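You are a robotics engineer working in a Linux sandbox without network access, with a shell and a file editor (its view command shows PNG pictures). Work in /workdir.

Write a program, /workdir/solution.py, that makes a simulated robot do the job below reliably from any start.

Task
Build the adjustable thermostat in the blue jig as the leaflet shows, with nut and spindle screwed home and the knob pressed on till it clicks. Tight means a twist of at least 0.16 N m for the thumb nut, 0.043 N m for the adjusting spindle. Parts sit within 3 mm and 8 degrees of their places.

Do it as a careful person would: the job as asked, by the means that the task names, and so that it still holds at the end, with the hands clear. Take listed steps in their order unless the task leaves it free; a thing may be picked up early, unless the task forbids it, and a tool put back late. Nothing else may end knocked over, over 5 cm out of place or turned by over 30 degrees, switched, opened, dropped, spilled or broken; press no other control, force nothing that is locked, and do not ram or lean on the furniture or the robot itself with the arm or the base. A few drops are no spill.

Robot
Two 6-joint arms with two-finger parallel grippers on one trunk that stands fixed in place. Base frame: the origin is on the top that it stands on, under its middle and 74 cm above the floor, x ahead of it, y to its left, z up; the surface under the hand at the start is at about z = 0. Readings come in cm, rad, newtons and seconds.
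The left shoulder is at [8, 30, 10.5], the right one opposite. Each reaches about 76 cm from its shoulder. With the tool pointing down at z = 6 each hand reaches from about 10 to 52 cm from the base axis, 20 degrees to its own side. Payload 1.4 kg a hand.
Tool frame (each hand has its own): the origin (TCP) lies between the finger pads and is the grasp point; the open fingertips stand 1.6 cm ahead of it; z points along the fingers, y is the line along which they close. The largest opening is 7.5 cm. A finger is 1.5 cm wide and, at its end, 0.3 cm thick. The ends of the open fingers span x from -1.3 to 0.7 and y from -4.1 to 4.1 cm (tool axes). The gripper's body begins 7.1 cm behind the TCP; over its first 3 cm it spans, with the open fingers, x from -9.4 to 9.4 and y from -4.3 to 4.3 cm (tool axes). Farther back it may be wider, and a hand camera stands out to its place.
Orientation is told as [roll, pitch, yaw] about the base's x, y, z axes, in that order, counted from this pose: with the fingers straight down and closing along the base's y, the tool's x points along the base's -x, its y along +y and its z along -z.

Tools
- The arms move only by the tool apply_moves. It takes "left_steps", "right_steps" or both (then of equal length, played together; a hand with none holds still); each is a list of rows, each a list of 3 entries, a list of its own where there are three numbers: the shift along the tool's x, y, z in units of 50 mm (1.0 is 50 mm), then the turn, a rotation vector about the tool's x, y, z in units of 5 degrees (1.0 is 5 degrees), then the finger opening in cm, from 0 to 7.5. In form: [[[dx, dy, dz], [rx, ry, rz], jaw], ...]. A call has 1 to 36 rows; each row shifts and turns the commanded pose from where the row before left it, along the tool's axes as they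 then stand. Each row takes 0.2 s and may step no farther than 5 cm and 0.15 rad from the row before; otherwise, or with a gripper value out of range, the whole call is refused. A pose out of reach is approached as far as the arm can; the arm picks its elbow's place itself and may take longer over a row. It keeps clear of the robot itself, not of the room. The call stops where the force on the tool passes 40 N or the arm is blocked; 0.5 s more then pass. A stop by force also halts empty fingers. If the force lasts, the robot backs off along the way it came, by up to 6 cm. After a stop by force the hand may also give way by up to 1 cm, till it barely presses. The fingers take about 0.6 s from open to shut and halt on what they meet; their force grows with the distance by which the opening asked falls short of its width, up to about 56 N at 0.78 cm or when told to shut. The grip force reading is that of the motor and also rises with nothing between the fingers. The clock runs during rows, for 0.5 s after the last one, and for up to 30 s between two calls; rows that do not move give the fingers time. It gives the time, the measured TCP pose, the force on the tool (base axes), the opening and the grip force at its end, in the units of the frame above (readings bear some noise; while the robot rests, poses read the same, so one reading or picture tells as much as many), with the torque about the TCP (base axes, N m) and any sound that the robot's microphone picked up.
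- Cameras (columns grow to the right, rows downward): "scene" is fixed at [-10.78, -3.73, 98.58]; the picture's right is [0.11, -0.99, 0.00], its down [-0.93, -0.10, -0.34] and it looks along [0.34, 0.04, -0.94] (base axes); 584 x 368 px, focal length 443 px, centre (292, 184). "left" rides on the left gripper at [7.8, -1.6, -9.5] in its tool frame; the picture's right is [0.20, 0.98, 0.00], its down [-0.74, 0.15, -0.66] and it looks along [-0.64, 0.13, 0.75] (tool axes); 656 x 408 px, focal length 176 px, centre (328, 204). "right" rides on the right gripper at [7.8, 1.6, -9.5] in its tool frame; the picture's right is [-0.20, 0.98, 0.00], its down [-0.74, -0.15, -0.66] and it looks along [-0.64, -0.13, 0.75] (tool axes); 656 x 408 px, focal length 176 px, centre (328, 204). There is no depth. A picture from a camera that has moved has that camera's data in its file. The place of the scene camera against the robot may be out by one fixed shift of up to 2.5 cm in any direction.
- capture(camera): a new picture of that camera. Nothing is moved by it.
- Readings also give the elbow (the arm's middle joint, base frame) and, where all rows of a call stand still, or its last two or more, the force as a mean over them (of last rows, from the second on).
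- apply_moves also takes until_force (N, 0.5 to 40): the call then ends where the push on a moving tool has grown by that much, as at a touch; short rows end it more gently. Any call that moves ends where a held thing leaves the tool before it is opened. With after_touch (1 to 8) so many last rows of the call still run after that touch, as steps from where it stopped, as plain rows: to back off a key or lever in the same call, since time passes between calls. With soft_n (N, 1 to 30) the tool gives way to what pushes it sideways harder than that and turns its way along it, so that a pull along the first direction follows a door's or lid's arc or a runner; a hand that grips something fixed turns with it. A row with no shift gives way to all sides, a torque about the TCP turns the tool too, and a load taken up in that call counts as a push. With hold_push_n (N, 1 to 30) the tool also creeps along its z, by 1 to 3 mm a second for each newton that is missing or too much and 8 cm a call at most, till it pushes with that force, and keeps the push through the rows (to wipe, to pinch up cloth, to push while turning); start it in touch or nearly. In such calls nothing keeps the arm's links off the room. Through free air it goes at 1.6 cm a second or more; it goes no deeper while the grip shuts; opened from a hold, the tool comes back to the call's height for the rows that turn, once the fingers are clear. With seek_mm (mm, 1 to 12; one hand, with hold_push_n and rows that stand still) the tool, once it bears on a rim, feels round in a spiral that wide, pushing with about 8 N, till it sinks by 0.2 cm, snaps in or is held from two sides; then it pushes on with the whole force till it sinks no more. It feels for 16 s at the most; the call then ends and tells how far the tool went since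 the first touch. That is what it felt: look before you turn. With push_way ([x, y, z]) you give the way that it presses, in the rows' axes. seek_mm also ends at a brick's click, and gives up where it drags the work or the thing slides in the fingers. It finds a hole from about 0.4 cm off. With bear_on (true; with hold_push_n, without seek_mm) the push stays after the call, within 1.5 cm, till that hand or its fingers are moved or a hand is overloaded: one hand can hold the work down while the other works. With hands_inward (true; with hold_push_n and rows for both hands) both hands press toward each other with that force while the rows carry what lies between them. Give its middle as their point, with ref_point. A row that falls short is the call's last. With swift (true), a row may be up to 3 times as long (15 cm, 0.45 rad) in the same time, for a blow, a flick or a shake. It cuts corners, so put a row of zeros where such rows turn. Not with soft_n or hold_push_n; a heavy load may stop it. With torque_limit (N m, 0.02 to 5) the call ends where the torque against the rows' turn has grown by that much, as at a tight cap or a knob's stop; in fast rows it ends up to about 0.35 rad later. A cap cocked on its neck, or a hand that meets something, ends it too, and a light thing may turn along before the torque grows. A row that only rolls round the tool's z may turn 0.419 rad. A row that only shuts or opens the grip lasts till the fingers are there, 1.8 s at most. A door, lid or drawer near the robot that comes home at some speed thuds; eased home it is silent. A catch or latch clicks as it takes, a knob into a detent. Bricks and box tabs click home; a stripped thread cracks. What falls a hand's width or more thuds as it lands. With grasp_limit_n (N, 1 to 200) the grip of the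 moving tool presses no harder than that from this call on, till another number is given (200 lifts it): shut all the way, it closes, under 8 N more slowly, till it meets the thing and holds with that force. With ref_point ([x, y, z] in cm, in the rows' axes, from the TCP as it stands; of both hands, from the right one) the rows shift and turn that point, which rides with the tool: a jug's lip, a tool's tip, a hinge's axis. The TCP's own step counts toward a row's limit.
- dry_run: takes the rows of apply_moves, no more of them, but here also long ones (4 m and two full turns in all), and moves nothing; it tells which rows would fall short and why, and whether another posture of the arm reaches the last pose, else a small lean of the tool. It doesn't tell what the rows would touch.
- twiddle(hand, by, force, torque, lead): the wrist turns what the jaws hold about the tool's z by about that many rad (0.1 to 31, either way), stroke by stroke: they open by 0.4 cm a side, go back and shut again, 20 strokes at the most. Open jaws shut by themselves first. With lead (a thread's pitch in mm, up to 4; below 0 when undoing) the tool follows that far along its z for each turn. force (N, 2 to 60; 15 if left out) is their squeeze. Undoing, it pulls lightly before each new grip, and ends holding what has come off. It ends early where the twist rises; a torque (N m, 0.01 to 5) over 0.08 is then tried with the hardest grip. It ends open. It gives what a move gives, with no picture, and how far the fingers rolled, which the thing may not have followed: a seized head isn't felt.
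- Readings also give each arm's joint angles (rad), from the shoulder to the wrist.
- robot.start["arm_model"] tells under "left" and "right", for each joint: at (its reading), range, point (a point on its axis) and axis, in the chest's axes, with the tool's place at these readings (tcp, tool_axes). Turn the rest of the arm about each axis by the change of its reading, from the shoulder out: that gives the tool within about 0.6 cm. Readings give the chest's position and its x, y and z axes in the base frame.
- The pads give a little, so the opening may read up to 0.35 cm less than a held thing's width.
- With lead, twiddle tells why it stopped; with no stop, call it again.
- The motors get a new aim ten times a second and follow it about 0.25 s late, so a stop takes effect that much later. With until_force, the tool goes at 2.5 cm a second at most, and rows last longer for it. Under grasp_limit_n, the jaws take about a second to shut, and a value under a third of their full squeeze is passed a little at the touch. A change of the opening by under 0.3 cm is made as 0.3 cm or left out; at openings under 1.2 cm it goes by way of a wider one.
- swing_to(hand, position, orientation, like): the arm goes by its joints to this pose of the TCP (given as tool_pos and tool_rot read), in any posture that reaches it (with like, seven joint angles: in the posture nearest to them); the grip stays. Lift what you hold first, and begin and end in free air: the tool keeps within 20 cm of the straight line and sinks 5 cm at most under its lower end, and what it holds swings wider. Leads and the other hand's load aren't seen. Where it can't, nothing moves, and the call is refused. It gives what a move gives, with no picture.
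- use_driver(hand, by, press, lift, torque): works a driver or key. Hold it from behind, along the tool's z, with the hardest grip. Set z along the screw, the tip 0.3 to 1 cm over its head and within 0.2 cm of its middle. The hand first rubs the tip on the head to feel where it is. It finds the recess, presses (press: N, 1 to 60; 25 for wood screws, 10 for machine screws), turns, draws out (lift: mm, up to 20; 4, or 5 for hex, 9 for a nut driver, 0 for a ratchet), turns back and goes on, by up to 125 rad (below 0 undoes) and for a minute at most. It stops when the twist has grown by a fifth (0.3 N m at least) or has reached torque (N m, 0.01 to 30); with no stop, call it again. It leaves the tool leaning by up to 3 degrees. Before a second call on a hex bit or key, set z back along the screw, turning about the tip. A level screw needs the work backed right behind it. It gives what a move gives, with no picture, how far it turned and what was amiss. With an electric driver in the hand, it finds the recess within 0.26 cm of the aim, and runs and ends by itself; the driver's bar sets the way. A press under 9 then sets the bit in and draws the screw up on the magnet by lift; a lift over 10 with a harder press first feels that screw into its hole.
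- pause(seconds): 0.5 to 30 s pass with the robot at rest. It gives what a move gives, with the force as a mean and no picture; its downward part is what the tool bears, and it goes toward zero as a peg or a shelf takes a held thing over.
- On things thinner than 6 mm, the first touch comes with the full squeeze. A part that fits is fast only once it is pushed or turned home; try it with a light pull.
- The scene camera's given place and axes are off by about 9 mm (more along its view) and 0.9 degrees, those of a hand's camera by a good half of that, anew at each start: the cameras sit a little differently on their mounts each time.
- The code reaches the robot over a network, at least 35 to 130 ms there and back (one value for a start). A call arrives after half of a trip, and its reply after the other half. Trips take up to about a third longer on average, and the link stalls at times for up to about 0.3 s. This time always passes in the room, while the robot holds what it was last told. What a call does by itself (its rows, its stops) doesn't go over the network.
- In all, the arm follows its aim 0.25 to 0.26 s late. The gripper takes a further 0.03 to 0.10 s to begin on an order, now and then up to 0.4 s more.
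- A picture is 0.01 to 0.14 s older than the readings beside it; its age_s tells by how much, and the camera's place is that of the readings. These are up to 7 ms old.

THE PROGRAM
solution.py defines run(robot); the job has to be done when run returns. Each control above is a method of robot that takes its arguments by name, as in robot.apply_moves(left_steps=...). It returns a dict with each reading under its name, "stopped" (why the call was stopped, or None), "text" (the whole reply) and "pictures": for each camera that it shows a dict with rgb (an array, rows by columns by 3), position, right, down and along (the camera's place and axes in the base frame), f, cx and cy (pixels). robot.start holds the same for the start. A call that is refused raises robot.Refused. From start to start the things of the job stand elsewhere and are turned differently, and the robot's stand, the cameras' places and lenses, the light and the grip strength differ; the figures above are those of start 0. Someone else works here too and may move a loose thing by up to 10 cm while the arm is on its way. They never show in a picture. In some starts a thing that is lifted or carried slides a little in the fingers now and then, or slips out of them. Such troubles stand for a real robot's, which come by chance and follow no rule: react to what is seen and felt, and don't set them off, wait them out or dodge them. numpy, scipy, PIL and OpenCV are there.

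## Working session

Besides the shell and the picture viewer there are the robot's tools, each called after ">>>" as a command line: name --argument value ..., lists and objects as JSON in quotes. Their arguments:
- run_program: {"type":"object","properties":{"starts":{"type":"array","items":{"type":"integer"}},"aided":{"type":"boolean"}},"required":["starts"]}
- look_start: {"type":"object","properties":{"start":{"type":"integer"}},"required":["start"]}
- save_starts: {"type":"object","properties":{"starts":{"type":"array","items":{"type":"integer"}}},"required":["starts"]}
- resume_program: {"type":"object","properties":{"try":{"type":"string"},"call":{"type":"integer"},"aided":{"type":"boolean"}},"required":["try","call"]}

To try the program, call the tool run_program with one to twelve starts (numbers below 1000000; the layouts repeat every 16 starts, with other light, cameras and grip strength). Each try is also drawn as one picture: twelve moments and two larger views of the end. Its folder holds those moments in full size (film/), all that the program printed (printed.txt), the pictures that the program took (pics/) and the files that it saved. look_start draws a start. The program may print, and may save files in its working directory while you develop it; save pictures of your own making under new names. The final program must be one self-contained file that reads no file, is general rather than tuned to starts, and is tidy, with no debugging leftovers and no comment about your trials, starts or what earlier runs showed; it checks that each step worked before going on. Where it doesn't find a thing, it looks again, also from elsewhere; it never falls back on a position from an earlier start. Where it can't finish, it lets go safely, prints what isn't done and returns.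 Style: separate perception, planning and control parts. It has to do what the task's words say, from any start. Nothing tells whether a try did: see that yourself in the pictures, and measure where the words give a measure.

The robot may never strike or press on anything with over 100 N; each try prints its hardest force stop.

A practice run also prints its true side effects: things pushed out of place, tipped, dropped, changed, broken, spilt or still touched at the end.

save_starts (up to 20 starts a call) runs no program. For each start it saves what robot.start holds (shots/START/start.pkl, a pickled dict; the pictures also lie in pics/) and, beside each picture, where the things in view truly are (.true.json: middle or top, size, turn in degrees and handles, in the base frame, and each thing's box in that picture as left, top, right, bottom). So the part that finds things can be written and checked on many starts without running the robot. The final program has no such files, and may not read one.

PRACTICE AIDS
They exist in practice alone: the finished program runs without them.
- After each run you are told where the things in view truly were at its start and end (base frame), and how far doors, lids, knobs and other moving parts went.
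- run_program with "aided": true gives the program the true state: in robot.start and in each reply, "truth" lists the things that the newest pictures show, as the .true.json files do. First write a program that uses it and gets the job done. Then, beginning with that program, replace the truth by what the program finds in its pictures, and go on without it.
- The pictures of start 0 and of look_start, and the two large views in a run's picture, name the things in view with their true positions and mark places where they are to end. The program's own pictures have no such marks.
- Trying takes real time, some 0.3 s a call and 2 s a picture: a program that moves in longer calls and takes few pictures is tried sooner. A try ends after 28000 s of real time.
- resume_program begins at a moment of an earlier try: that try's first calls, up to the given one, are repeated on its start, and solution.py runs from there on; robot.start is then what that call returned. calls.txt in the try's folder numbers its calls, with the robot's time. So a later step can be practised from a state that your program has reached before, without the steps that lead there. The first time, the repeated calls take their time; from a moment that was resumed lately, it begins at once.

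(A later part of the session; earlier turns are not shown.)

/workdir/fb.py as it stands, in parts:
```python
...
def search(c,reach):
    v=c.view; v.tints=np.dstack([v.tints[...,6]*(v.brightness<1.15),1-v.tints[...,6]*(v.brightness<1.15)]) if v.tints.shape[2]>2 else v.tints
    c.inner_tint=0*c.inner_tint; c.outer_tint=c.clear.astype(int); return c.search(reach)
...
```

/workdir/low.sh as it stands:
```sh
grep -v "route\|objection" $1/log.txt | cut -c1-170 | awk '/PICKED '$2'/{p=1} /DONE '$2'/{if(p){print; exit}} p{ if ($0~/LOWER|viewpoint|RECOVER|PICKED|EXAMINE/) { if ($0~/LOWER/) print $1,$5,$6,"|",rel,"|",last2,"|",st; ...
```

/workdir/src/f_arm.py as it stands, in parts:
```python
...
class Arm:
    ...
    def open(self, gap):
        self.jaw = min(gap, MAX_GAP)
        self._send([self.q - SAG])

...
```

```bash
cd /workdir && awk '/PICKED tube/{p=1} p' runs/042_start69/log.txt | grep -v "route\|objection" | cut -c1-210 | head -70
```

```text
[1094 573s] PICKED tube left 0.84 T[30.1, 14.1, 4.0] 121/1 z[3.0, 5.1]
[1096 577s] viewpoint right 0.1s [26.54  3.1   6.31] None
[1098 578s] viewpoint right 0.7s [26.54  3.1   6.31] [  0.28 -16.73   8.55]
[1102 587s]   look75 tube=0.81/156 jig=0.96/582 HELD[8 -2 0|1/1 y0] l[-0.9 -0.5 0.3|-3 -1 2] r[-1.3 -0.5 -0.8|-4 -1 -1] part [-0.1 -0.0 0.3|-16 3 -1] sig [0.1 0.3 0.2|21 10 13]
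[1104 590s]   settle True 2 [0.3 1.2 -17.6|18 2 3] -> [-0.6 0.5 0.6|9 2 -9]
[1106 592s]   look76 tube=0.79/145 jig=0.95/581 HELD[9 -1 0|1/1 y1] l[-0.4 -0.3 0.2|-1 1 1] r[0.0 0.0 0.0|0 0 0] part [0.0 -0.0 0.0|-4 -0 -1] sig [0.1 0.2 0.2|18 8 12]
[1108 593s]   look77 tube=0.75/146 jig=0.96/582 HELD[9 -1 0|1/1 y1] l[-0.0 -0.0 0.0|-0 0 -0] r[0.0 0.0 0.0|0 0 0] part [-0.0 0.0 0.0|-5 1 -2] sig [0.1 0.3 0.2|19 9 13]
[1111 597s]   settle True 3 [-0.3 0.8 -5.7|17 3 -6] -> [-0.2 -0.2 -0.4|1 -5 -10]
[1113 598s]   look78 tube=0.80/147 jig=0.95/579 HELD[9 -2 -0|2/0 y0] l[-0.3 0.2 0.2|0 -0 0] r[0.0 0.0 0.0|-0 0 -0] part [-0.0 -0.0 0.0|-4 -0 -1] sig [0.1 0.2 0.2|17 8 12]
[1114 600s]   settle True 1 [-0.3 0.1 -4.8|5 -4 -9] -> [0.1 0.1 -0.4|-3 -16 6]
[1116 601s]   look79 tube=0.75/144 jig=0.95/580 HELD[9 -1 0|3/1 y0] l[0.1 -0.1 -0.2|-1 1 -1] r[-0.0 0.0 -0.0|-0 -0 0] part [-0.0 -0.0 0.0|-4 0 -0] sig [0.1 0.2 0.2|18 10 14]
[1120 608s]   settle False 4 [0.2 -0.1 -9.0|1 -14 5] -> [0.6 -0.9 0.2|-22 -28 -3]
[1122 609s]   look80 tube=0.71/139 jig=0.96/583 HELD[9 -2 1|4/2 y-0] l[-0.2 0.1 0.4|-1 -2 0] r[-0.1 -0.1 -0.2|2 -0 0] part [-0.0 -0.0 0.1|-2 0 -0] sig [0.2 0.3 0.2|18 11 16]
[1126 617s]   settle False 4 [0.5 -0.7 -7.9|-18 -27 -2] -> [0.8 -1.1 -5.1|-24 -32 -2]
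[1128 618s]   look81 tube=0.74/135 jig=0.96/582 HELD[9 -2 0|4/3 y-0] l[-0.2 0.2 -0.3|-1 1 -1] r[0.0 0.0 0.0|0 0 0] part [-0.0 -0.1 -0.1|-1 1 0] sig [0.2 0.3 0.2|19 12 17]
[1128 618s] LOWER tube False 1.37
[1132 625s]   settle True 4 [0.5 -0.9 19.3|-23 -31 -2] -> [0.2 0.3 0.5|10 6 6]
[1134 626s]   look82 tube=0.80/147 jig=0.97/580 HELD[9 -2 1|2/1 y0] l[0.0 0.3 0.4|0 -0 -1] r[0.1 -0.1 0.1|0 0 -0] part [0.0 -0.0 0.1|-3 -1 -1] sig [0.1 0.2 0.2|16 9 16]
[1136 628s]   look83 tube=0.77/154 jig=0.96/581 HELD[9 -2 0|2/1 y0] l[0.0 -0.0 0.0|-0 -0 -0] r[0.0 0.0 0.0|0 -0 -0] part [0.0 -0.0 0.1|-5 -1 -4] sig [0.1 0.3 0.2|19 10 16]
[1140 633s]   settle True 4 [-0.2 1.1 -2.7|18 7 9] -> [-0.1 0.0 0.4|5 9 -19]
[1142 635s]   look84 tube=0.74/143 jig=0.95/575 HELD[8 -2 -0|3/0 y1] l[0.1 -0.2 0.3|0 0 -1] r[0.0 0.0 0.0|0 0 -0] part [0.0 -0.0 0.0|-1 -0 -2] sig [0.1 0.2 0.2|17 9 14]
[1144 637s]   settle True 2 [0.1 -0.1 -3.9|6 9 -18] -> [0.0 -0.0 0.0|1 -1 10]
[1146 639s]   look85 tube=0.79/152 jig=0.95/579 HELD[9 -2 1|3/0 y1] l[-0.1 0.0 -0.2|-1 0 1] r[-0.1 0.0 -0.0|-0 -0 0] part [0.1 -0.0 0.0|-2 -3 -2] sig [0.1 0.2 0.2|17 10 15]
[1150 645s]   settle False 4 [-0.1 0.1 -8.5|3 3 12] -> [-0.0 -0.7 -0.4|-15 -11 5]
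[1152 646s]   look86 tube=0.73/140 jig=0.95/563 HELD[9 -1 0|4/1 y0] l[-0.7 -0.4 0.4|-1 1 1] r[-0.0 0.0 -0.0|-0 1 2] part [-0.0 -0.0 -0.0|-1 -1 -3] sig [0.2 0.3 0.2|17 11 17]
[1156 653s]   settle False 4 [0.3 0.1 -8.3|-14 -8 10] -> [0.1 -0.7 -5.4|-26 -15 1]
[1158 655s]   look87 tube=0.65/136 jig=0.95/596 HELD[9 -2 0|5/2 y1] l[-0.4 -0.2 -0.6|-2 0 2] r[-0.1 0.0 -0.0|-0 -0 0] part [-0.0 0.1 0.1|-2 1 1] sig [0.2 0.3 0.2|18 12 18]
[1158 655s] LOWER tube False 1.44
[1159 658s]   settle True 1 [0.3 -0.3 18.6|-24 -15 1] -> [0.5 -0.2 0.5|11 10 2]
[1161 659s]   look88 tube=0.78/153 jig=0.96/573 HELD[9 -1 -0|3/1 y1] l[0.6 -0.1 0.5|1 -1 -1] r[0.1 0.0 0.0|-0 -0 0] part [0.1 -0.1 -0.1|0 -2 -3] sig [0.1 0.2 0.2|16 9 15]
[1163 661s]   look89 tube=0.79/149 jig=0.95/573 HELD[9 -1 -0|3/1 y1] l[0.0 -0.0 -0.0|-0 -0 -0] r[-0.0 0.0 0.0|0 0 0] part [0.1 -0.1 -0.0|-1 -1 -2] sig [0.1 0.3 0.2|20 11 16]
[1166 665s]   settle True 3 [0.4 -1.3 -2.3|13 12 42] -> [-0.1 -0.1 0.6|11 19 1]
[1168 666s]   look90 tube=0.77/142 jig=0.96/579 HELD[9 -2 -0|3/1 y1] l[-0.3 0.4 0.1|-2 -1 -1] r[0.0 0.0 0.0|-0 -0 -0] part [-0.0 0.0 -0.0|0 -0 2] sig [0.1 0.2 0.2|17 9 14]
[1170 669s]   settle True 2 [-0.5 0.2 0.7|12 20 -2] -> [-0.0 0.0 0.1|10 23 -22]
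[1172 670s]   look91 tube=0.80/143 jig=0.96/660 HELD[8 -1 1|3/1 y0] l[0.3 0.1 0.4|1 0 -1] r[-0.0 -0.0 0.1|-0 -0 -0] part [-0.0 0.0 0.0|-1 2 3] sig [0.1 0.2 0.2|15 8 13]
[1175 674s]   settle True 3 [0.0 -0.3 -4.1|11 20 -26] -> [0.3 -0.2 0.0|4 3 23]
[1177 676s]   look92 tube=0.73/138 jig=0.95/579 HELD[9 -2 -0|3/0 y0] l[-0.1 0.2 0.1|-2 1 0] r[0.0 0.0 0.0|0 -0 -0] part [-0.0 -0.0 0.1|-2 -1 -1] sig [0.1 0.2 0.2|16 10 15]
[1181 682s]   settle False 4 [0.1 -0.1 -8.4|5 7 25] -> [0.2 -1.2 0.2|-17 -1 8]
[1183 684s]   look93 tube=0.75/139 jig=0.95/578 HELD[9 -1 0|5/1 y0] l[-0.5 0.0 0.0|1 1 1] r[0.0 0.0 0.0|-0 -0 -0] part [-0.0 0.0 -0.1|-1 1 -2] sig [0.1 0.2 0.2|17 11 17]
[1187 690s]   settle False 4 [0.1 -0.7 -8.0|-16 -4 13] -> [0.1 -0.9 -5.5|-29 -7 -4]
[1189 692s]   look94 tube=0.75/143 jig=0.96/596 HELD[8 -2 0|4/2 y0] l[0.1 -0.0 -0.5|-1 -0 -1] r[0.0 0.0 0.0|0 0 -0] part [-0.1 0.0 0.0|-0 3 0] sig [0.1 0.3 0.2|17 11 17]
[1189 692s] LOWER tube False 1.44
[1194 699s]   settle True 5 [0.3 -0.9 18.6|-29 -9 -7] -> [-0.4 0.5 -0.2|6 7 -5]
[1196 701s]   look95 tube=0.80/147 jig=0.96/589 HELD[9 -1 1|3/0 y0] l[-0.2 -0.3 0.8|-0 -1 0] r[0.0 0.0 -0.0|-0 -0 -0] part [0.0 -0.1 -0.0|-2 1 2] sig [0.1 0.2 0.2|15 9 15]
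[1198 702s]   look96 tube=0.79/160 jig=0.96/590 HELD[9 -1 1|3/0 y0] l[0.0 -0.0 0.0|-0 -0 -0] r[0.0 0.0 0.0|0 -0 -0] part [-0.0 -0.1 -0.0|-3 2 4] sig [0.1 0.2 0.2|19 9 16]
[1202 707s]   settle True 4 [-0.3 0.2 -2.6|11 3 -49] -> [-0.1 0.1 -0.4|6 -9 -12]
[1204 709s]   look97 tube=0.74/145 jig=0.97/591 HELD[9 -2 1|3/0 y0] l[-0.2 0.1 -0.1|-1 -2 0] r[-0.2 -0.0 0.0|0 -1 -1] part [0.0 0.0 0.1|-2 -1 1] sig [0.1 0.2 0.2|16 8 14]
[1208 715s]   settle False 4 [-0.3 0.3 -5.2|10 -6 -13] -> [0.0 -0.7 -0.4|-5 -17 7]
[1210 716s]   look98 tube=0.76/141 jig=0.96/590 HELD[9 -2 1|4/1 y0] l[-0.0 0.2 0.3|-1 1 -1] r[-0.0 -0.0 0.0|-0 -0 -0] part [0.0 -0.1 0.0|-2 1 2] sig [0.1 0.2 0.2|16 10 16]
[1214 723s]   settle False 4 [0.1 -0.7 -8.5|-4 -15 3] -> [0.6 -1.1 -0.7|-23 -23 -20]
[1216 724s]   look99 tube=0.74/137 jig=0.94/597 HELD[9 -1 0|5/2 y-0] l[0.1 0.2 -0.0|-1 2 1] r[0.0 0.0 -0.0|0 1 1] part [-0.0 0.1 0.0|-2 -2 1] sig [0.2 0.2 0.2|17 11 17]
[1220 732s]   settle False 4 [0.4 -1.3 -9.1|-23 -23 -21] -> [0.5 -1.6 -6.1|-37 -32 -16]
[1222 733s]   look100 tube=0.71/136 jig=0.96/585 HELD[9 -2 0|6/3 y-0] l[0.1 -0.1 -0.1|-1 1 -1] r[-0.2 -0.1 -0.2|-0 0 -0] part [-0.0 0.0 0.1|1 1 1] sig [0.2 0.3 0.2|17 12 18]
[1222 733s] LOWER tube False 1.47
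[1224 738s]   settle True 2 [0.6 -1.8 18.3|-39 -34 -18] -> [-0.3 0.1 1.0|6 -12 4]
[1226 739s]   look101 tube=0.76/144 jig=0.95/579 HELD[9 -2 0|3/1 y0] l[-0.4 0.2 0.4|1 -3 1] r[-0.0 0.0 -0.0|-0 -0 0] part [0.0 -0.0 -0.0|-1 0 -0] sig [0.1 0.2 0.2|15 9 16]
[1228 741s]   look102 tube=0.77/145 jig=0.95/579 HELD[9 -2 0|3/1 y0] l[-0.0 -0.0 0.0|-0 -0 -0] r[0.0 0.0 0.0|0 0 -0] part [0.0 -0.1 0.0|-3 1 -0] sig [0.1 0.3 0.2|19 11 17]
[1234 748s]   settle True 6 [-0.8 1.5 -2.0|12 -14 -30] -> [0.1 -0.2 -0.3|-0 -34 12]
[1236 750s]   look103 tube=0.78/151 jig=0.94/564 HELD[9 -2 0|4/2 y-0] l[-0.6 0.0 0.2|-3 -1 0] r[-0.0 0.1 -0.0|-0 0 -0] part [0.0 -0.0 0.0|-2 -1 1] sig [0.1 0.2 0.2|16 8 15]
[1238 753s]   settle True 2 [0.0 0.4 -0.1|3 -28 12] -> [-0.1 -0.1 -0.4|2 -24 -3]
[1240 754s]   look104 tube=0.78/149 jig=0.94/564 HELD[9 -1 -0|4/1 y-0] l[0.1 -0.3 0.1|0 2 0] r[-0.0 -0.0 0.0|-0 -0 -0] part [0.0 -0.0 0.0|-2 -1 1] sig [0.1 0.2 0.2|15 7 13]
[1244 760s]   settle False 4 [0.2 -0.2 -5.0|2 -22 -4] -> [0.1 -0.5 0.5|-9 -36 11]
[1246 761s]   look105 tube=0.71/147 jig=0.94/563 HELD[9 -2 1|5/2 y-1] l[-0.5 -0.1 0.1|-1 -0 -1] r[0.0 -0.1 -0.1|0 -0 -0] part [0.0 0.0 0.1|-0 0 4] sig [0.1 0.2 0.2|16 9 14]
[1250 767s]   settle False 4 [0.3 -0.0 -7.7|-9 -32 5] -> [0.5 -0.9 -0.0|-28 -39 -16]
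[1252 768s]   look106 tube=0.72/139 jig=0.96/576 HELD[9 -1 0|6/3 y-1] l[-0.2 0.1 0.0|-0 1 1] r[0.0 0.0 -0.0|-0 -0 0] part [-0.1 -0.0 -0.1|-0 3 1] sig [0.2 0.2 0.2|17 10 16]
[1256 775s]   settle False 4 [0.4 -0.7 -8.3|-28 -43 -17] -> [0.6 -1.1 -5.6|-23 -38 -26]
[1258 777s]   look107 tube=0.70/137 jig=0.95/570 HELD[9 -2 1|5/3 y-1] l[-0.2 0.1 -0.4|-2 0 -1] r[-0.1 0.0 -0.0|-0 -0 0] part [-0.1 0.1 0.0|-1 1 2] sig [0.2 0.3 0.2|17 11 17]
[1258 777s] LOWER tube False 1.44
[1259 780s]   settle True 1 [0.4 -0.9 18.6|-23 -38 -27] -> [0.7 -0.3 0.9|-1 0 -2]
[1261 781s]   look108 tube=0.76/143 jig=0.95/577 HELD[9 -2 1|3/0 y-0] l[-0.2 -0.4 0.8|-0 1 1] r[0.0 -0.0 -0.0|0 0 -0] part [0.1 -0.0 0.0|-1 -2 1] sig [0.1 0.2 0.2|15 9 15]
```

```bash
cd /workdir && for r in runs/039_* runs/042_*; do echo "== $r $(grep 'transfer tube' $r/log.txt | head -1 | sed 's/.*direct//' | cut -c1-200 | awk '{print $2}') $(grep 'transfer tube' $r/log.txt | head -1 | sed 's/.*\] \[//')"; sh low.sh $r tube | grep -v "PICKED\|DONE\|None\|EXAM" | cut -c1-110 | head -3; done
```

```text
== runs/039_start49 left -0.  1. -0.]
[1104 691s] viewpoint right 1.7s [27.74  3.18  6.3 ] [-14.39  -8.51   7.51]
[1137 True 0.03 |  | look78 HELD[-3 -0 0|3/2 y-1] |  [0.5 0.2 -0.5|29 -24 9]
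== runs/039_start50 left -1.   -0.    0.09]
[1070 710s] viewpoint right 0.6s [23.16  8.08  6.31] [ -7.08 -15.33   2.62]
[1100 True -0.02 |  | look83 HELD[-7 1 -0|3/3 y-1] |  [0.4 -0.4 0.1|-25 -30 13]
== runs/039_start51 left 0.02 1.   0.  ]
[1647 870s] viewpoint right 0.8s [22.62  7.97  6.3 ] [  0.59 -21.86   7.79]
[1682 True 0.05 |  | look99 HELD[-1 0 0|3/2 y0] |  [0.3 -0.6 -0.5|-17 -26 -10]
== runs/039_start52 right -0.01 -0.94 -0.34]
[1803 904s] viewpoint left 0.6s [22.58 13.21  6.31] [-0.1  18.55  6.34]
[1844 True 0.07 |  | look95 HELD[-1 -1 0|3/2 y-0] |  [1.1 0.4 -0.7|-21 -36 16]
== runs/039_start53 left -1. -0.  0.]
[1121 664s] viewpoint right 0.5s [26.67  3.08  6.3 ] [-13.8   -8.13   7.94]
[1158 True -0.10 |  | look78 HELD[8 0 -0|3/3 y0] |  [0.2 -0.1 0.8|-25 28 22]
== runs/039_start54 right  0.   -0.98 -0.17]
[1074 641s] viewpoint left 0.7s [26.72  3.07  6.3 ] [-11.28  12.24   6.79]
[1111 True 0.08 |  | look77 HELD[7 -1 -0|3/3 y1] |  [0.6 -0.3 -0.7|-19 -31 -2]
== runs/039_start55 left -1.   -0.02  0.  ]
[1762 1421s] viewpoint right 0.7s [23.25  3.19  6.31] [-12.68  -8.34   6.96]
[1801 True -0.08 |  | look158 HELD[-7 -2 -0|3/3 y-0] |  [-0.0 0.0 0.5|-36 27 -8]
== runs/039_start56 right 1.   0.01 0.  ]
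[1356 772s] viewpoint left 0.6s [22.27  8.13  6.31] [13.71 11.42  9.28]
[1395 True 0.02 |  | look89 HELD[3 -0 -0|2/3 y-1] |  [0.2 -0.3 -0.3|-25 -41 5]
== runs/039_start57 right -0.02 -0.87 -0.5 ]
[1166 825s] viewpoint left 0.9s [23.24 17.85  6.3 ] [-1.42 10.23 11.08]
[1211 True -0.05 |  | look88 HELD[-8 2 0|2/3 y-1] |  [-0.2 -0.4 0.5|-46 23 1]
== runs/039_start58 right -0.01 -0.97 -0.26]
[1223 740s] viewpoint left 0.9s [27.03  2.81  6.32] [ 2.45 17.14  5.69]
[1253 True -0.06 |  | look80 HELD[5 3 0|3/2 y-0] |  [0.2 -0.1 0.6|-21 -37 -11]
== runs/039_start59 right -1.    0.02  0.  ]
[1098 647s] viewpoint left 0.9s [27.47 -2.29  6.32] [-12.2    5.92   3.03]
[1130 True 0.07 |  | look77 HELD[1 3 0|2/2 y0] |  [0.4 0.4 -0.6|37 -40 6]
== runs/039_start60 left  0.01  0.91 -0.42]
[1068 735s] viewpoint right 0.6s [22.72  7.94  6.31] [  0.04 -10.01  10.99]
[1104 True -0.03 |  | look77 HELD[-2 2 0|2/2 y1] |  [0.5 0.5 0.3|15 -34 16]
== runs/042_start62 left  0.02  1.   -0.09]
[1247 677s] viewpoint right 0.6s [26.97  2.85  6.29] [  2.83 -15.27   4.61]
[1279 False 1.27 |  | look88 HELD[5 1 0|4/2 y1] |  [0.6 -0.4 -4.2|-28 -30 5]
[1310 False 1.29 |  | look95 HELD[4 1 -0|4/1 y1] |  [0.5 0.3 -4.4|-14 -9 2]
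== runs/042_start64 left -0.91  0.   -0.42]
[1043 630s] viewpoint right 0.6s [27.85 13.19  6.31] [  3.46 -16.4    6.05]
[1079 True 0.07 |  | look84 HELD[-4 -1 -0|2/2 y1] |  [0.2 -0.1 -0.5|16 32 -6]
== runs/042_start69 left -0.    1.   -0.09]
[1098 578s] viewpoint right 0.7s [26.54  3.1   6.31] [  0.28 -16.73   8.55]
[1128 False 1.37 |  | look80 HELD[9 -2 1|4/2 y-0] |  [0.8 -1.1 -5.1|-24 -32 -2]
[1158 False 1.44 |  | look86 HELD[9 -1 0|4/1 y0] |  [0.1 -0.7 -5.4|-26 -15 1]
== runs/042_start71 left -0.02  1.   -0.09]
[1166 656s] viewpoint right 0.5s [23.3  3.6  6.3] [  0.85 -16.96   6.5 ]
[1199 False 1.36 |  | look80 HELD[-9 -6 0|4/1 y0] |  [0.2 -0.8 -5.3|-38 -4 -2]
[1231 False 0.74 |  | look87 HELD[-9 -6 0|4/2 y1] |  [0.2 -0.1 -7.2|-16 -3 2]
```

```bash
cd /workdir && cat > t60.py <<'E'
import re,glob,numpy as np,collections
rows=collections.defaultdict(list)
for f in sorted(glob.glob('runs/039_*/log.txt')+glob.glob('runs/042_*/log.txt')+glob.glob('runs/034_*/log.txt')+glob.glob('runs/033_*/log.txt')):
    cur=None
    for l in open(f):
        if ' transfer ' in l and 'direct' in l:
            tx=np.array(re.findall(r'\[([^\[\]]*)\]',l)[-1].split(),float)
        m=re.search(r'PICKED (\w+) (\w+)',l)
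        if m: cur=[m[1],m[2],None,0,f[5:16],0]
        if cur and ' viewpoint ' in l and cur[2] is None:
            if 'None' in l: cur[5]+=1
            else:
                v=np.array(re.findall(r'\[([^\[\]]*)\]',l)[-1].split(),float); cur[2]=(v,tx)
        m=re.search(r'LOWER (\w+) (\w+)',l)
        if m and cur:
            if m[2]=='False': cur[3]+=1
            else:
                rows[cur[0]].append(cur); cur=None
        if cur and 'RECOVER' in l and cur[3]: rows[cur[0]].append(cur); cur=None
for n,rs in rows.items():
    out=[]
    for r in rs:
        if r[2] is None: out.append((2,0,r[3],r[5])); continue
        v,tx=r[2]; c=abs(v[:2]@tx[:2])/np.linalg.norm(v[:2])/np.linalg.norm(tx[:2])
        out.append((c,np.linalg.norm(v),r[3],r[5]))
    o=np.array(out)
    s=f'{n:8s}'
    for lo,hi in((0,.5),(.5,.8),(.8,.93),(.93,1.01),(1.5,3)):
        k=(o[:,0]>=lo)&(o[:,0]<hi)
        s+=f' | c<{hi}: n={k.sum():2d} d={o[k,1].mean() if k.any() else 0:4.1f} fails={o[k,2].mean() if k.any() else 0:4.1f}'
    print(s, 'nones',o[:,3].mean().round(1))
E
./py t60.py
```

```text
bracket  | c<0.5: n=13 d=22.2 fails= 0.2 | c<0.8: n=10 d=23.8 fails= 0.0 | c<0.93: n= 4 d=23.1 fails= 0.0 | c<1.01: n= 5 d=23.0 fails= 0.0 | c<3: n= 0 d= 0.0 fails= 0.0 nones 0.8
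bimetal  | c<0.5: n= 1 d=18.7 fails= 0.0 | c<0.8: n= 2 d=19.0 fails= 0.0 | c<0.93: n= 5 d=16.7 fails= 0.0 | c<1.01: n=24 d=20.9 fails= 0.0 | c<3: n= 0 d= 0.0 fails= 0.0 nones 0.4
pin      | c<0.5: n=12 d=22.4 fails= 0.1 | c<0.8: n= 9 d=20.9 fails= 0.1 | c<0.93: n= 5 d=22.4 fails= 0.0 | c<1.01: n= 5 d=20.9 fails= 0.6 | c<3: n= 0 d= 0.0 fails= 0.0 nones 0.7
tube     | c<0.5: n= 4 d=17.5 fails= 0.2 | c<0.8: n= 6 d=20.1 fails= 0.0 | c<0.93: n= 9 d=18.0 fails= 0.0 | c<1.01: n=14 d=19.0 fails= 3.9 | c<3: n= 0 d= 0.0 fails= 0.0 nones 0.3
spacer   | c<0.5: n=26 d=19.5 fails= 0.0 | c<0.8: n=22 d=19.1 fails= 0.0 | c<0.93: n=13 d=20.3 fails= 0.0 | c<1.01: n=17 d=21.5 fails= 0.0 | c<3: n= 0 d= 0.0 fails= 0.0 nones 0.2
copper   | c<0.5: n= 3 d=20.6 fails= 0.3 | c<0.8: n= 4 d=22.7 fails= 0.8 | c<0.93: n= 0 d= 0.0 fails= 0.0 | c<1.01: n=19 d=22.5 fails= 0.1 | c<3: n= 0 d= 0.0 fails= 0.0 nones 1.0
brass    | c<0.5: n= 2 d=20.6 fails= 0.5 | c<0.8: n= 4 d=22.5 fails= 4.8 | c<0.93: n= 2 d=21.0 fails= 0.5 | c<1.01: n=19 d=22.5 fails= 1.1 | c<3: n= 0 d= 0.0 fails= 0.0 nones 0.9
bridge   | c<0.5: n= 4 d=21.9 fails= 0.0 | c<0.8: n=10 d=25.5 fails= 0.0 | c<0.93: n= 2 d=20.4 fails= 0.0 | c<1.01: n=10 d=21.2 fails= 0.0 | c<3: n= 0 d= 0.0 fails= 0.0 nones 1.2
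washer   | c<0.5: n= 8 d=19.9 fails= 0.0 | c<0.8: n= 6 d=20.0 fails= 0.0 | c<0.93: n= 5 d=18.6 fails= 0.0 | c<1.01: n= 7 d=19.9 fails= 0.0 | c<3: n= 0 d= 0.0 fails= 0.0 nones 0.0
nut      | c<0.5: n=13 d=19.5 fails= 0.0 | c<0.8: n= 8 d=19.1 fails= 0.0 | c<0.93: n= 3 d=16.0 fails= 0.7 | c<1.01: n= 2 d=18.7 fails= 0.0 | c<3: n= 0 d= 0.0 fails= 0.0 nones 0.0
spindle  | c<0.5: n=12 d=14.2 fails= 0.0 | c<0.8: n= 8 d=16.0 fails= 0.0 | c<0.93: n= 3 d=12.6 fails= 0.0 | c<1.01: n= 2 d=14.5 fails= 0.0 | c<3: n= 0 d= 0.0 fails= 0.0 nones 0.0
ring     | c<0.5: n= 7 d=16.9 fails= 0.0 | c<0.8: n= 3 d=17.0 fails= 0.0 | c<0.93: n= 9 d=16.6 fails= 0.1 | c<1.01: n= 6 d=17.3 fails= 0.2 | c<3: n= 0 d= 0.0 fails= 0.0 nones 0.0
knob     | c<0.5: n=15 d=18.1 fails= 0.0 | c<0.8: n= 7 d=17.4 fails= 0.0 | c<0.93: n= 3 d=18.2 fails= 0.0 | c<1.01: n= 0 d= 0.0 fails= 0.0 | c<3: n= 0 d= 0.0 fails= 0.0 nones 0.0
```

```bash
cd /workdir && cat > t61.py <<'E'
import re,glob,numpy as np,collections,sys
for name in ('tube','pin'):
  print(name)
  out=[]
  for f in sorted(glob.glob('runs/039_*/log.txt')+glob.glob('runs/042_*/log.txt')+glob.glob('runs/034_*/log.txt')+glob.glob('runs/033_*/log.txt')):
    cur=None; on=False
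    for l in open(f):
        if f' transfer {name}' in l and 'direct' in l:
            tx=np.array(re.findall(r'\[([^\[\]]*)\]',l)[-1].split(),float); cur=None; on=True; v=None
        if on and ' shut ' in l: cur=[]
        if on and cur is not None and ' look' in l and 'part [' in l:
            m=re.search(r'part \[([^\]]*)\]',l); h=re.search(r'HELD\[[^|]*\|(\d+)/(\d+)',l)
            cur.append(np.r_[np.array(m[1].replace('|',' ').split(),float),[int(h[1]),int(h[2])] if h else [-1,-1]])
        if on and cur and ' viewpoint ' in l and 'None' not in l: v=np.array(re.findall(r'\[([^\[\]]*)\]',l)[-1].split(),float)
        if on and cur and 'LOWER' in l:
            c=np.array(cur); col=abs(v[:2]@tx[:2])/np.linalg.norm(v[:2])/np.linalg.norm(tx[:2])
            out.append((col,f[5:16],c[0,3:6].astype(int).tolist(),c[:,3:6].sum(0).astype(int).tolist(),c[:,:3].sum(0).round(1).tolist(),' '.join(f'{a:.0f}/{b:.0f}' for a,b in c[:,6:]),l.split()[4])); break
  for o in sorted(out): print(f'{o[0]:.2f}',*o[1:])
E
./py t61.py
```

```text
tube
0.05 034_start48 [-2, 8, -4] [-27, -2, -22] [0.1, 0.4, 0.3] 0/1 1/2 1/0 1/0 3/1 3/2 False
0.10 034_start40 [2, 10, 0] [3, 21, 2] [0.0, 1.0, -1.4] 0/1 1/1 1/0 1/0 1/1 1/2 1/2 1/3 1/2 True
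0.21 042_start64 [0, -3, -1] [4, 5, -18] [-2.0, -0.1, 0.5] 1/0 1/1 1/0 1/1 1/1 2/2 2/2 2/2 2/2 True
0.42 039_start50 [-7, -4, 0] [1, -9, 9] [-0.2, 0.0, 0.4] 0/0 1/1 1/1 1/1 1/1 2/2 2/2 3/3 3/3 True
0.51 039_start49 [0, 7, -2] [10, -11, -8] [-0.2, 0.1, 0.8] 1/1 1/1 1/0 1/1 1/1 1/1 3/3 3/2 3/2 True
0.54 034_start36 [3, 6, -2] [10, -24, -19] [0.0, 0.1, 0.2] 1/1 1/1 1/1 1/1 2/2 2/2 2/2 2/2 2/2 2/3 2/3 2/3 2/3 True
0.65 033_start35 [-4, 1, 0] [-9, 1, -10] [0.0, -0.1, -0.1] 0/0 1/0 0/0 0/0 1/1 2/2 2/2 3/3 3/2 True
0.74 039_start54 [4, -3, 3] [-9, -7, -15] [-0.4, -0.1, 0.6] 0/1 1/1 1/0 1/0 1/1 1/1 2/2 3/2 3/3 3/3 True
0.77 039_start56 [7, 11, 3] [20, 8, 15] [0.0, 0.5, -0.1] 0/1 1/0 1/0 1/0 0/1 1/1 1/1 2/3 2/3 2/3 True
0.81 034_start45 [2, 2, 1] [14, -5, 2] [-0.1, 0.0, 0.3] 0/0 1/0 1/1 1/1 1/1 1/1 2/2 2/2 3/3 3/3 True
0.82 034_start42 [-1, -5, 0] [-16, 0, -1] [-0.1, -0.2, -0.1] 0/0 0/0 1/1 1/1 2/1 2/1 2/2 3/3 3/3 3/2 True
0.83 034_start43 [6, -2, 1] [9, 2, 16] [0.0, 0.0, 0.0] 0/1 1/1 1/1 1/1 2/2 2/2 3/2 3/3 3/3 3/3 True
0.85 039_start55 [2, -5, 3] [-10, -1, 6] [-0.1, 0.0, 0.1] 1/1 1/0 1/0 1/0 1/1 1/1 1/1 2/2 3/3 3/3 2/2 True
0.86 039_start53 [4, -4, -1] [-9, -8, 3] [0.0, -0.3, 0.2] 0/0 0/1 1/0 1/0 1/1 2/1 2/2 3/3 3/3 3/2 True
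0.87 034_start47 [6, -7, 1] [21, -13, 8] [-0.3, 0.2, 0.2] 0/1 1/0 1/0 1/0 2/1 3/2 3/2 4/3 3/3 True
0.90 033_start33 [-6, -1, -2] [-2, -14, 0] [-0.4, 0.2, 0.4] 0/0 1/0 1/0 1/0 1/1 2/1 3/3 3/2 3/2 True
0.91 039_start59 [6, -2, 1] [13, 10, -2] [0.1, 0.0, -0.1] 0/0 1/1 0/1 0/1 2/2 2/2 2/2 2/2 3/3 True
0.95 034_start41 [-3, -7, 3] [7, -4, 18] [0.1, 0.8, 0.1] 1/0 0/1 0/0 0/0 1/1 1/1 1/2 2/2 3/3 3/3 3/3 True
0.98 042_start62 [-6, 3, 0] [-41, -14, -15] [-0.2, 0.6, 0.9] 0/0 0/1 1/1 1/1 2/1 3/1 4/2 5/2 False
0.99 033_start39 [-1, 2, -1] [-19, 5, -5] [-0.2, 0.4, 0.5] 1/0 1/0 1/0 1/1 2/1 2/1 3/2 3/2 3/3 True
0.99 039_start57 [-1, -5, 1] [23, -13, 29] [0.1, 1.0, 0.5] 0/0 0/1 0/1 0/1 1/2 2/3 2/3 2/3 2/3 True
0.99 034_start38 [10, -2, 2] [1, -33, -13] [-0.1, -0.1, 0.4] 0/1 1/1 0/1 0/1 1/1 1/1 3/2 4/3 3/2 True
0.99 039_start58 [5, 2, 0] [2, -9, 6] [0.4, 0.1, -0.4] 1/1 1/1 0/0 0/0 1/1 2/1 3/3 3/2 3/2 True
1.00 039_start51 [-5, 3, -1] [-17, 3, -4] [0.0, 0.1, 0.2] 1/0 1/0 1/0 1/1 1/1 2/1 3/3 3/2 2/2 True
1.00 042_start71 [0, 18, -3] [-39, -7, -12] [0.0, 0.4, 1.1] 1/1 1/1 2/1 2/1 2/1 2/1 3/1 4/1 4/2 False
1.00 034_start46 [-2, 7, -1] [-43, 9, -5] [-0.4, 1.3, 1.7] 0/0 1/1 2/0 2/0 3/1 4/2 5/3 5/2 False
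1.00 042_start69 [-9, 8, -1] [-45, 13, -6] [-0.1, 0.3, 0.1] 1/1 1/1 1/1 1/1 2/0 3/1 4/2 4/3 False
1.00 039_start52 [7, -2, 2] [4, -26, -10] [0.0, 0.0, 0.3] 0/0 0/1 1/0 1/1 1/0 1/1 2/1 3/2 3/2 3/3 True
1.00 039_start60 [-8, 2, -5] [-9, 11, -20] [-0.0, 0.1, 0.2] 0/1 1/1 0/1 0/1 1/2 2/3 2/3 2/2 1/2 True
1.00 034_start37 [-6, 12, -2] [46, -2, -58] [0.0, 1.1, 0.6] 0/1 0/2 3/0 3/6 2/2 3/2 3/3 3/2 3/2 3/3 True
1.00 033_start34 [-6, -2, -1] [-6, -22, 13] [0.0, 0.0, 0.6] 0/0 0/1 0/0 0/0 1/1 1/1 2/2 4/3 3/2 3/2 True
pin
0.09 039_start55 [1, -2, 0] [21, -17, 0] [0.1, -0.1, 0.5] 1/0 0/0 0/1 0/1 1/0 1/0 1/2 1/2 -1/-1 -1/-1 True
0.10 034_start38 [13, -2, 0] [55, -24, 0] [-0.2, -0.1, 0.9] 0/1 0/1 2/0 2/1 3/0 3/0 4/1 4/1 5/1 5/2 True
0.13 034_start46 [6, -11, 0] [-23, -3, 0] [0.1, 0.6, 0.0] 0/1 1/0 1/0 1/1 1/0 1/0 1/2 1/2 2/3 2/3 True
0.19 034_start37 [1, -5, 0] [11, -12, 0] [-0.3, 0.7, -0.5] 0/1 1/0 1/0 1/0 1/0 1/0 2/1 2/1 -1/-1 -1/-1 True
0.22 034_start45 [1, -2, 0] [-42, 4, 0] [-0.2, 0.0, 0.0] 0/0 1/0 1/1 1/1 1/1 2/1 3/1 3/1 3/1 3/1 4/2 True
0.26 042_start64 [-3, -3, 0] [15, -12, 0] [-0.1, -0.1, 0.8] 0/0 1/0 0/0 0/1 0/1 0/1 2/2 2/2 -1/-1 -1/-1 True
0.29 042_start62 [-6, -2, 0] [-27, -25, 0] [0.0, 0.2, 0.1] 0/0 1/0 1/0 1/1 1/0 1/0 1/2 -1/-1 -1/-1 True
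0.32 033_start39 [-5, -6, 0] [-44, -34, 0] [-0.1, 0.2, 0.5] 0/0 1/1 1/1 1/2 2/1 3/0 4/1 4/1 5/1 5/1 True
0.36 034_start43 [5, -4, 0] [32, -2, 0] [0.0, -0.2, 0.2] 0/0 1/1 1/1 1/1 1/1 2/1 4/2 4/2 False
0.37 042_start69 [1, 1, 0] [32, 20, 0] [-0.1, 0.1, 0.3] 1/0 1/0 1/1 1/1 1/1 2/0 3/1 3/1 3/1 3/2 3/1 True
0.42 034_start42 [1, 0, 0] [-25, -8, 0] [0.0, -0.1, 0.4] 0/0 1/0 0/1 0/1 1/0 1/0 2/1 3/1 -1/-1 True
0.45 042_start71 [4, -2, 0] [-39, -17, 0] [-0.1, 0.2, 0.4] 1/0 1/1 1/1 1/2 0/1 1/1 3/1 3/1 -1/-1 True
0.53 033_start33 [5, 3, 0] [31, -27, 0] [0.3, 0.1, 1.0] 0/0 1/1 1/1 1/1 1/1 1/1 1/1 2/0 -1/-1 True
0.54 039_start54 [2, -6, 0] [32, -24, 0] [-0.1, -0.2, 0.6] 0/1 1/1 1/1 1/2 1/1 2/1 3/1 3/1 4/1 True
0.59 039_start53 [6, 1, 0] [53, 13, 0] [0.0, -0.3, 0.3] 0/1 1/1 1/1 1/1 2/1 3/1 4/1 4/1 4/1 True
0.62 039_start59 [-2, 1, 0] [13, -11, 0] [-0.2, -0.1, 0.8] 1/0 1/1 1/0 1/1 1/1 1/1 2/1 2/1 2/2 3/2 True
0.63 034_start36 [-2, -2, 0] [-4, 8, 0] [-0.1, -0.2, 0.6] 0/0 0/0 0/1 0/1 1/0 0/0 1/1 2/2 -1/-1 True
0.65 039_start50 [-5, -5, 0] [-35, -38, 0] [0.0, 0.1, 0.4] 0/0 1/1 1/1 1/1 1/1 2/1 2/2 2/2 1/2 1/2 -1/-1 -1/-1 True
0.78 039_start58 [3, -2, 0] [-9, -6, 0] [0.1, -0.0, 0.5] 0/0 1/1 1/0 1/0 1/0 1/0 2/2 2/2 2/2 2/2 2/2 2/2 3/2 True
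0.79 034_start41 [-1, -1, 0] [-42, -32, 0] [0.1, -0.2, 1.2] 0/0 1/1 0/1 0/2 1/1 2/1 1/1 1/1 2/1 -1/-1 -1/-1 True
0.79 033_start35 [0, 2, 0] [-3, -19, 0] [-0.2, -0.1, 0.6] 0/0 2/1 1/1 1/1 1/0 1/0 2/1 3/2 2/1 2/1 False
0.81 039_start49 [1, -2, 0] [0, -23, 0] [0.0, -0.1, 0.3] 0/0 0/0 1/0 1/1 1/1 1/1 2/1 3/1 3/2 True
0.85 039_start52 [2, -3, 0] [34, -8, 0] [-0.1, 0.0, 0.8] 0/0 0/1 0/0 0/1 1/1 2/0 3/1 3/1 -1/-1 True
0.85 034_start47 [2, -2, 0] [3, -34, 0] [0.0, -0.4, 0.1] 0/0 1/0 1/0 1/0 2/1 2/1 3/2 -1/-1 -1/-1 True
0.86 034_start48 [0, -3, 0] [-10, -26, 0] [0.2, 0.3, 1.1] 0/0 0/0 0/0 0/1 0/1 1/1 1/1 1/2 2/3 -1/-1 True
0.89 039_start60 [1, -3, 0] [28, -43, 0] [-0.4, -0.3, 0.9] 1/0 1/1 1/1 1/1 1/1 2/0 2/0 3/1 3/2 -1/-1 True
0.93 034_start40 [1, 0, 0] [-2, 5, 0] [0.7, 0.0, 0.8] 1/0 1/0 1/0 1/0 2/0 2/1 2/2 2/2 2/2 False
0.97 033_start34 [1, -3, 0] [-18, 13, 0] [0.1, 0.3, 0.6] 1/0 0/1 1/0 1/0 2/1 1/0 2/1 -1/-1 -1/-1 True
0.99 039_start57 [1, 0, 0] [27, 14, 0] [0.2, 0.4, -0.9] 0/0 0/0 0/0 0/1 2/1 1/1 3/2 -1/-1 -1/-1 True
1.00 039_start56 [-3, -3, 0] [18, -26, 0] [0.4, -0.2, 0.1] 0/0 1/1 0/1 0/1 1/1 1/1 1/2 1/2 1/2 1/2 True
1.00 039_start51 [4, -2, 0] [-1, -5, 0] [0.2, 0.4, -0.7] 0/0 1/1 1/0 1/1 2/1 1/1 2/2 3/2 3/2 3/2 -1/-1 -1/-1 True
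```

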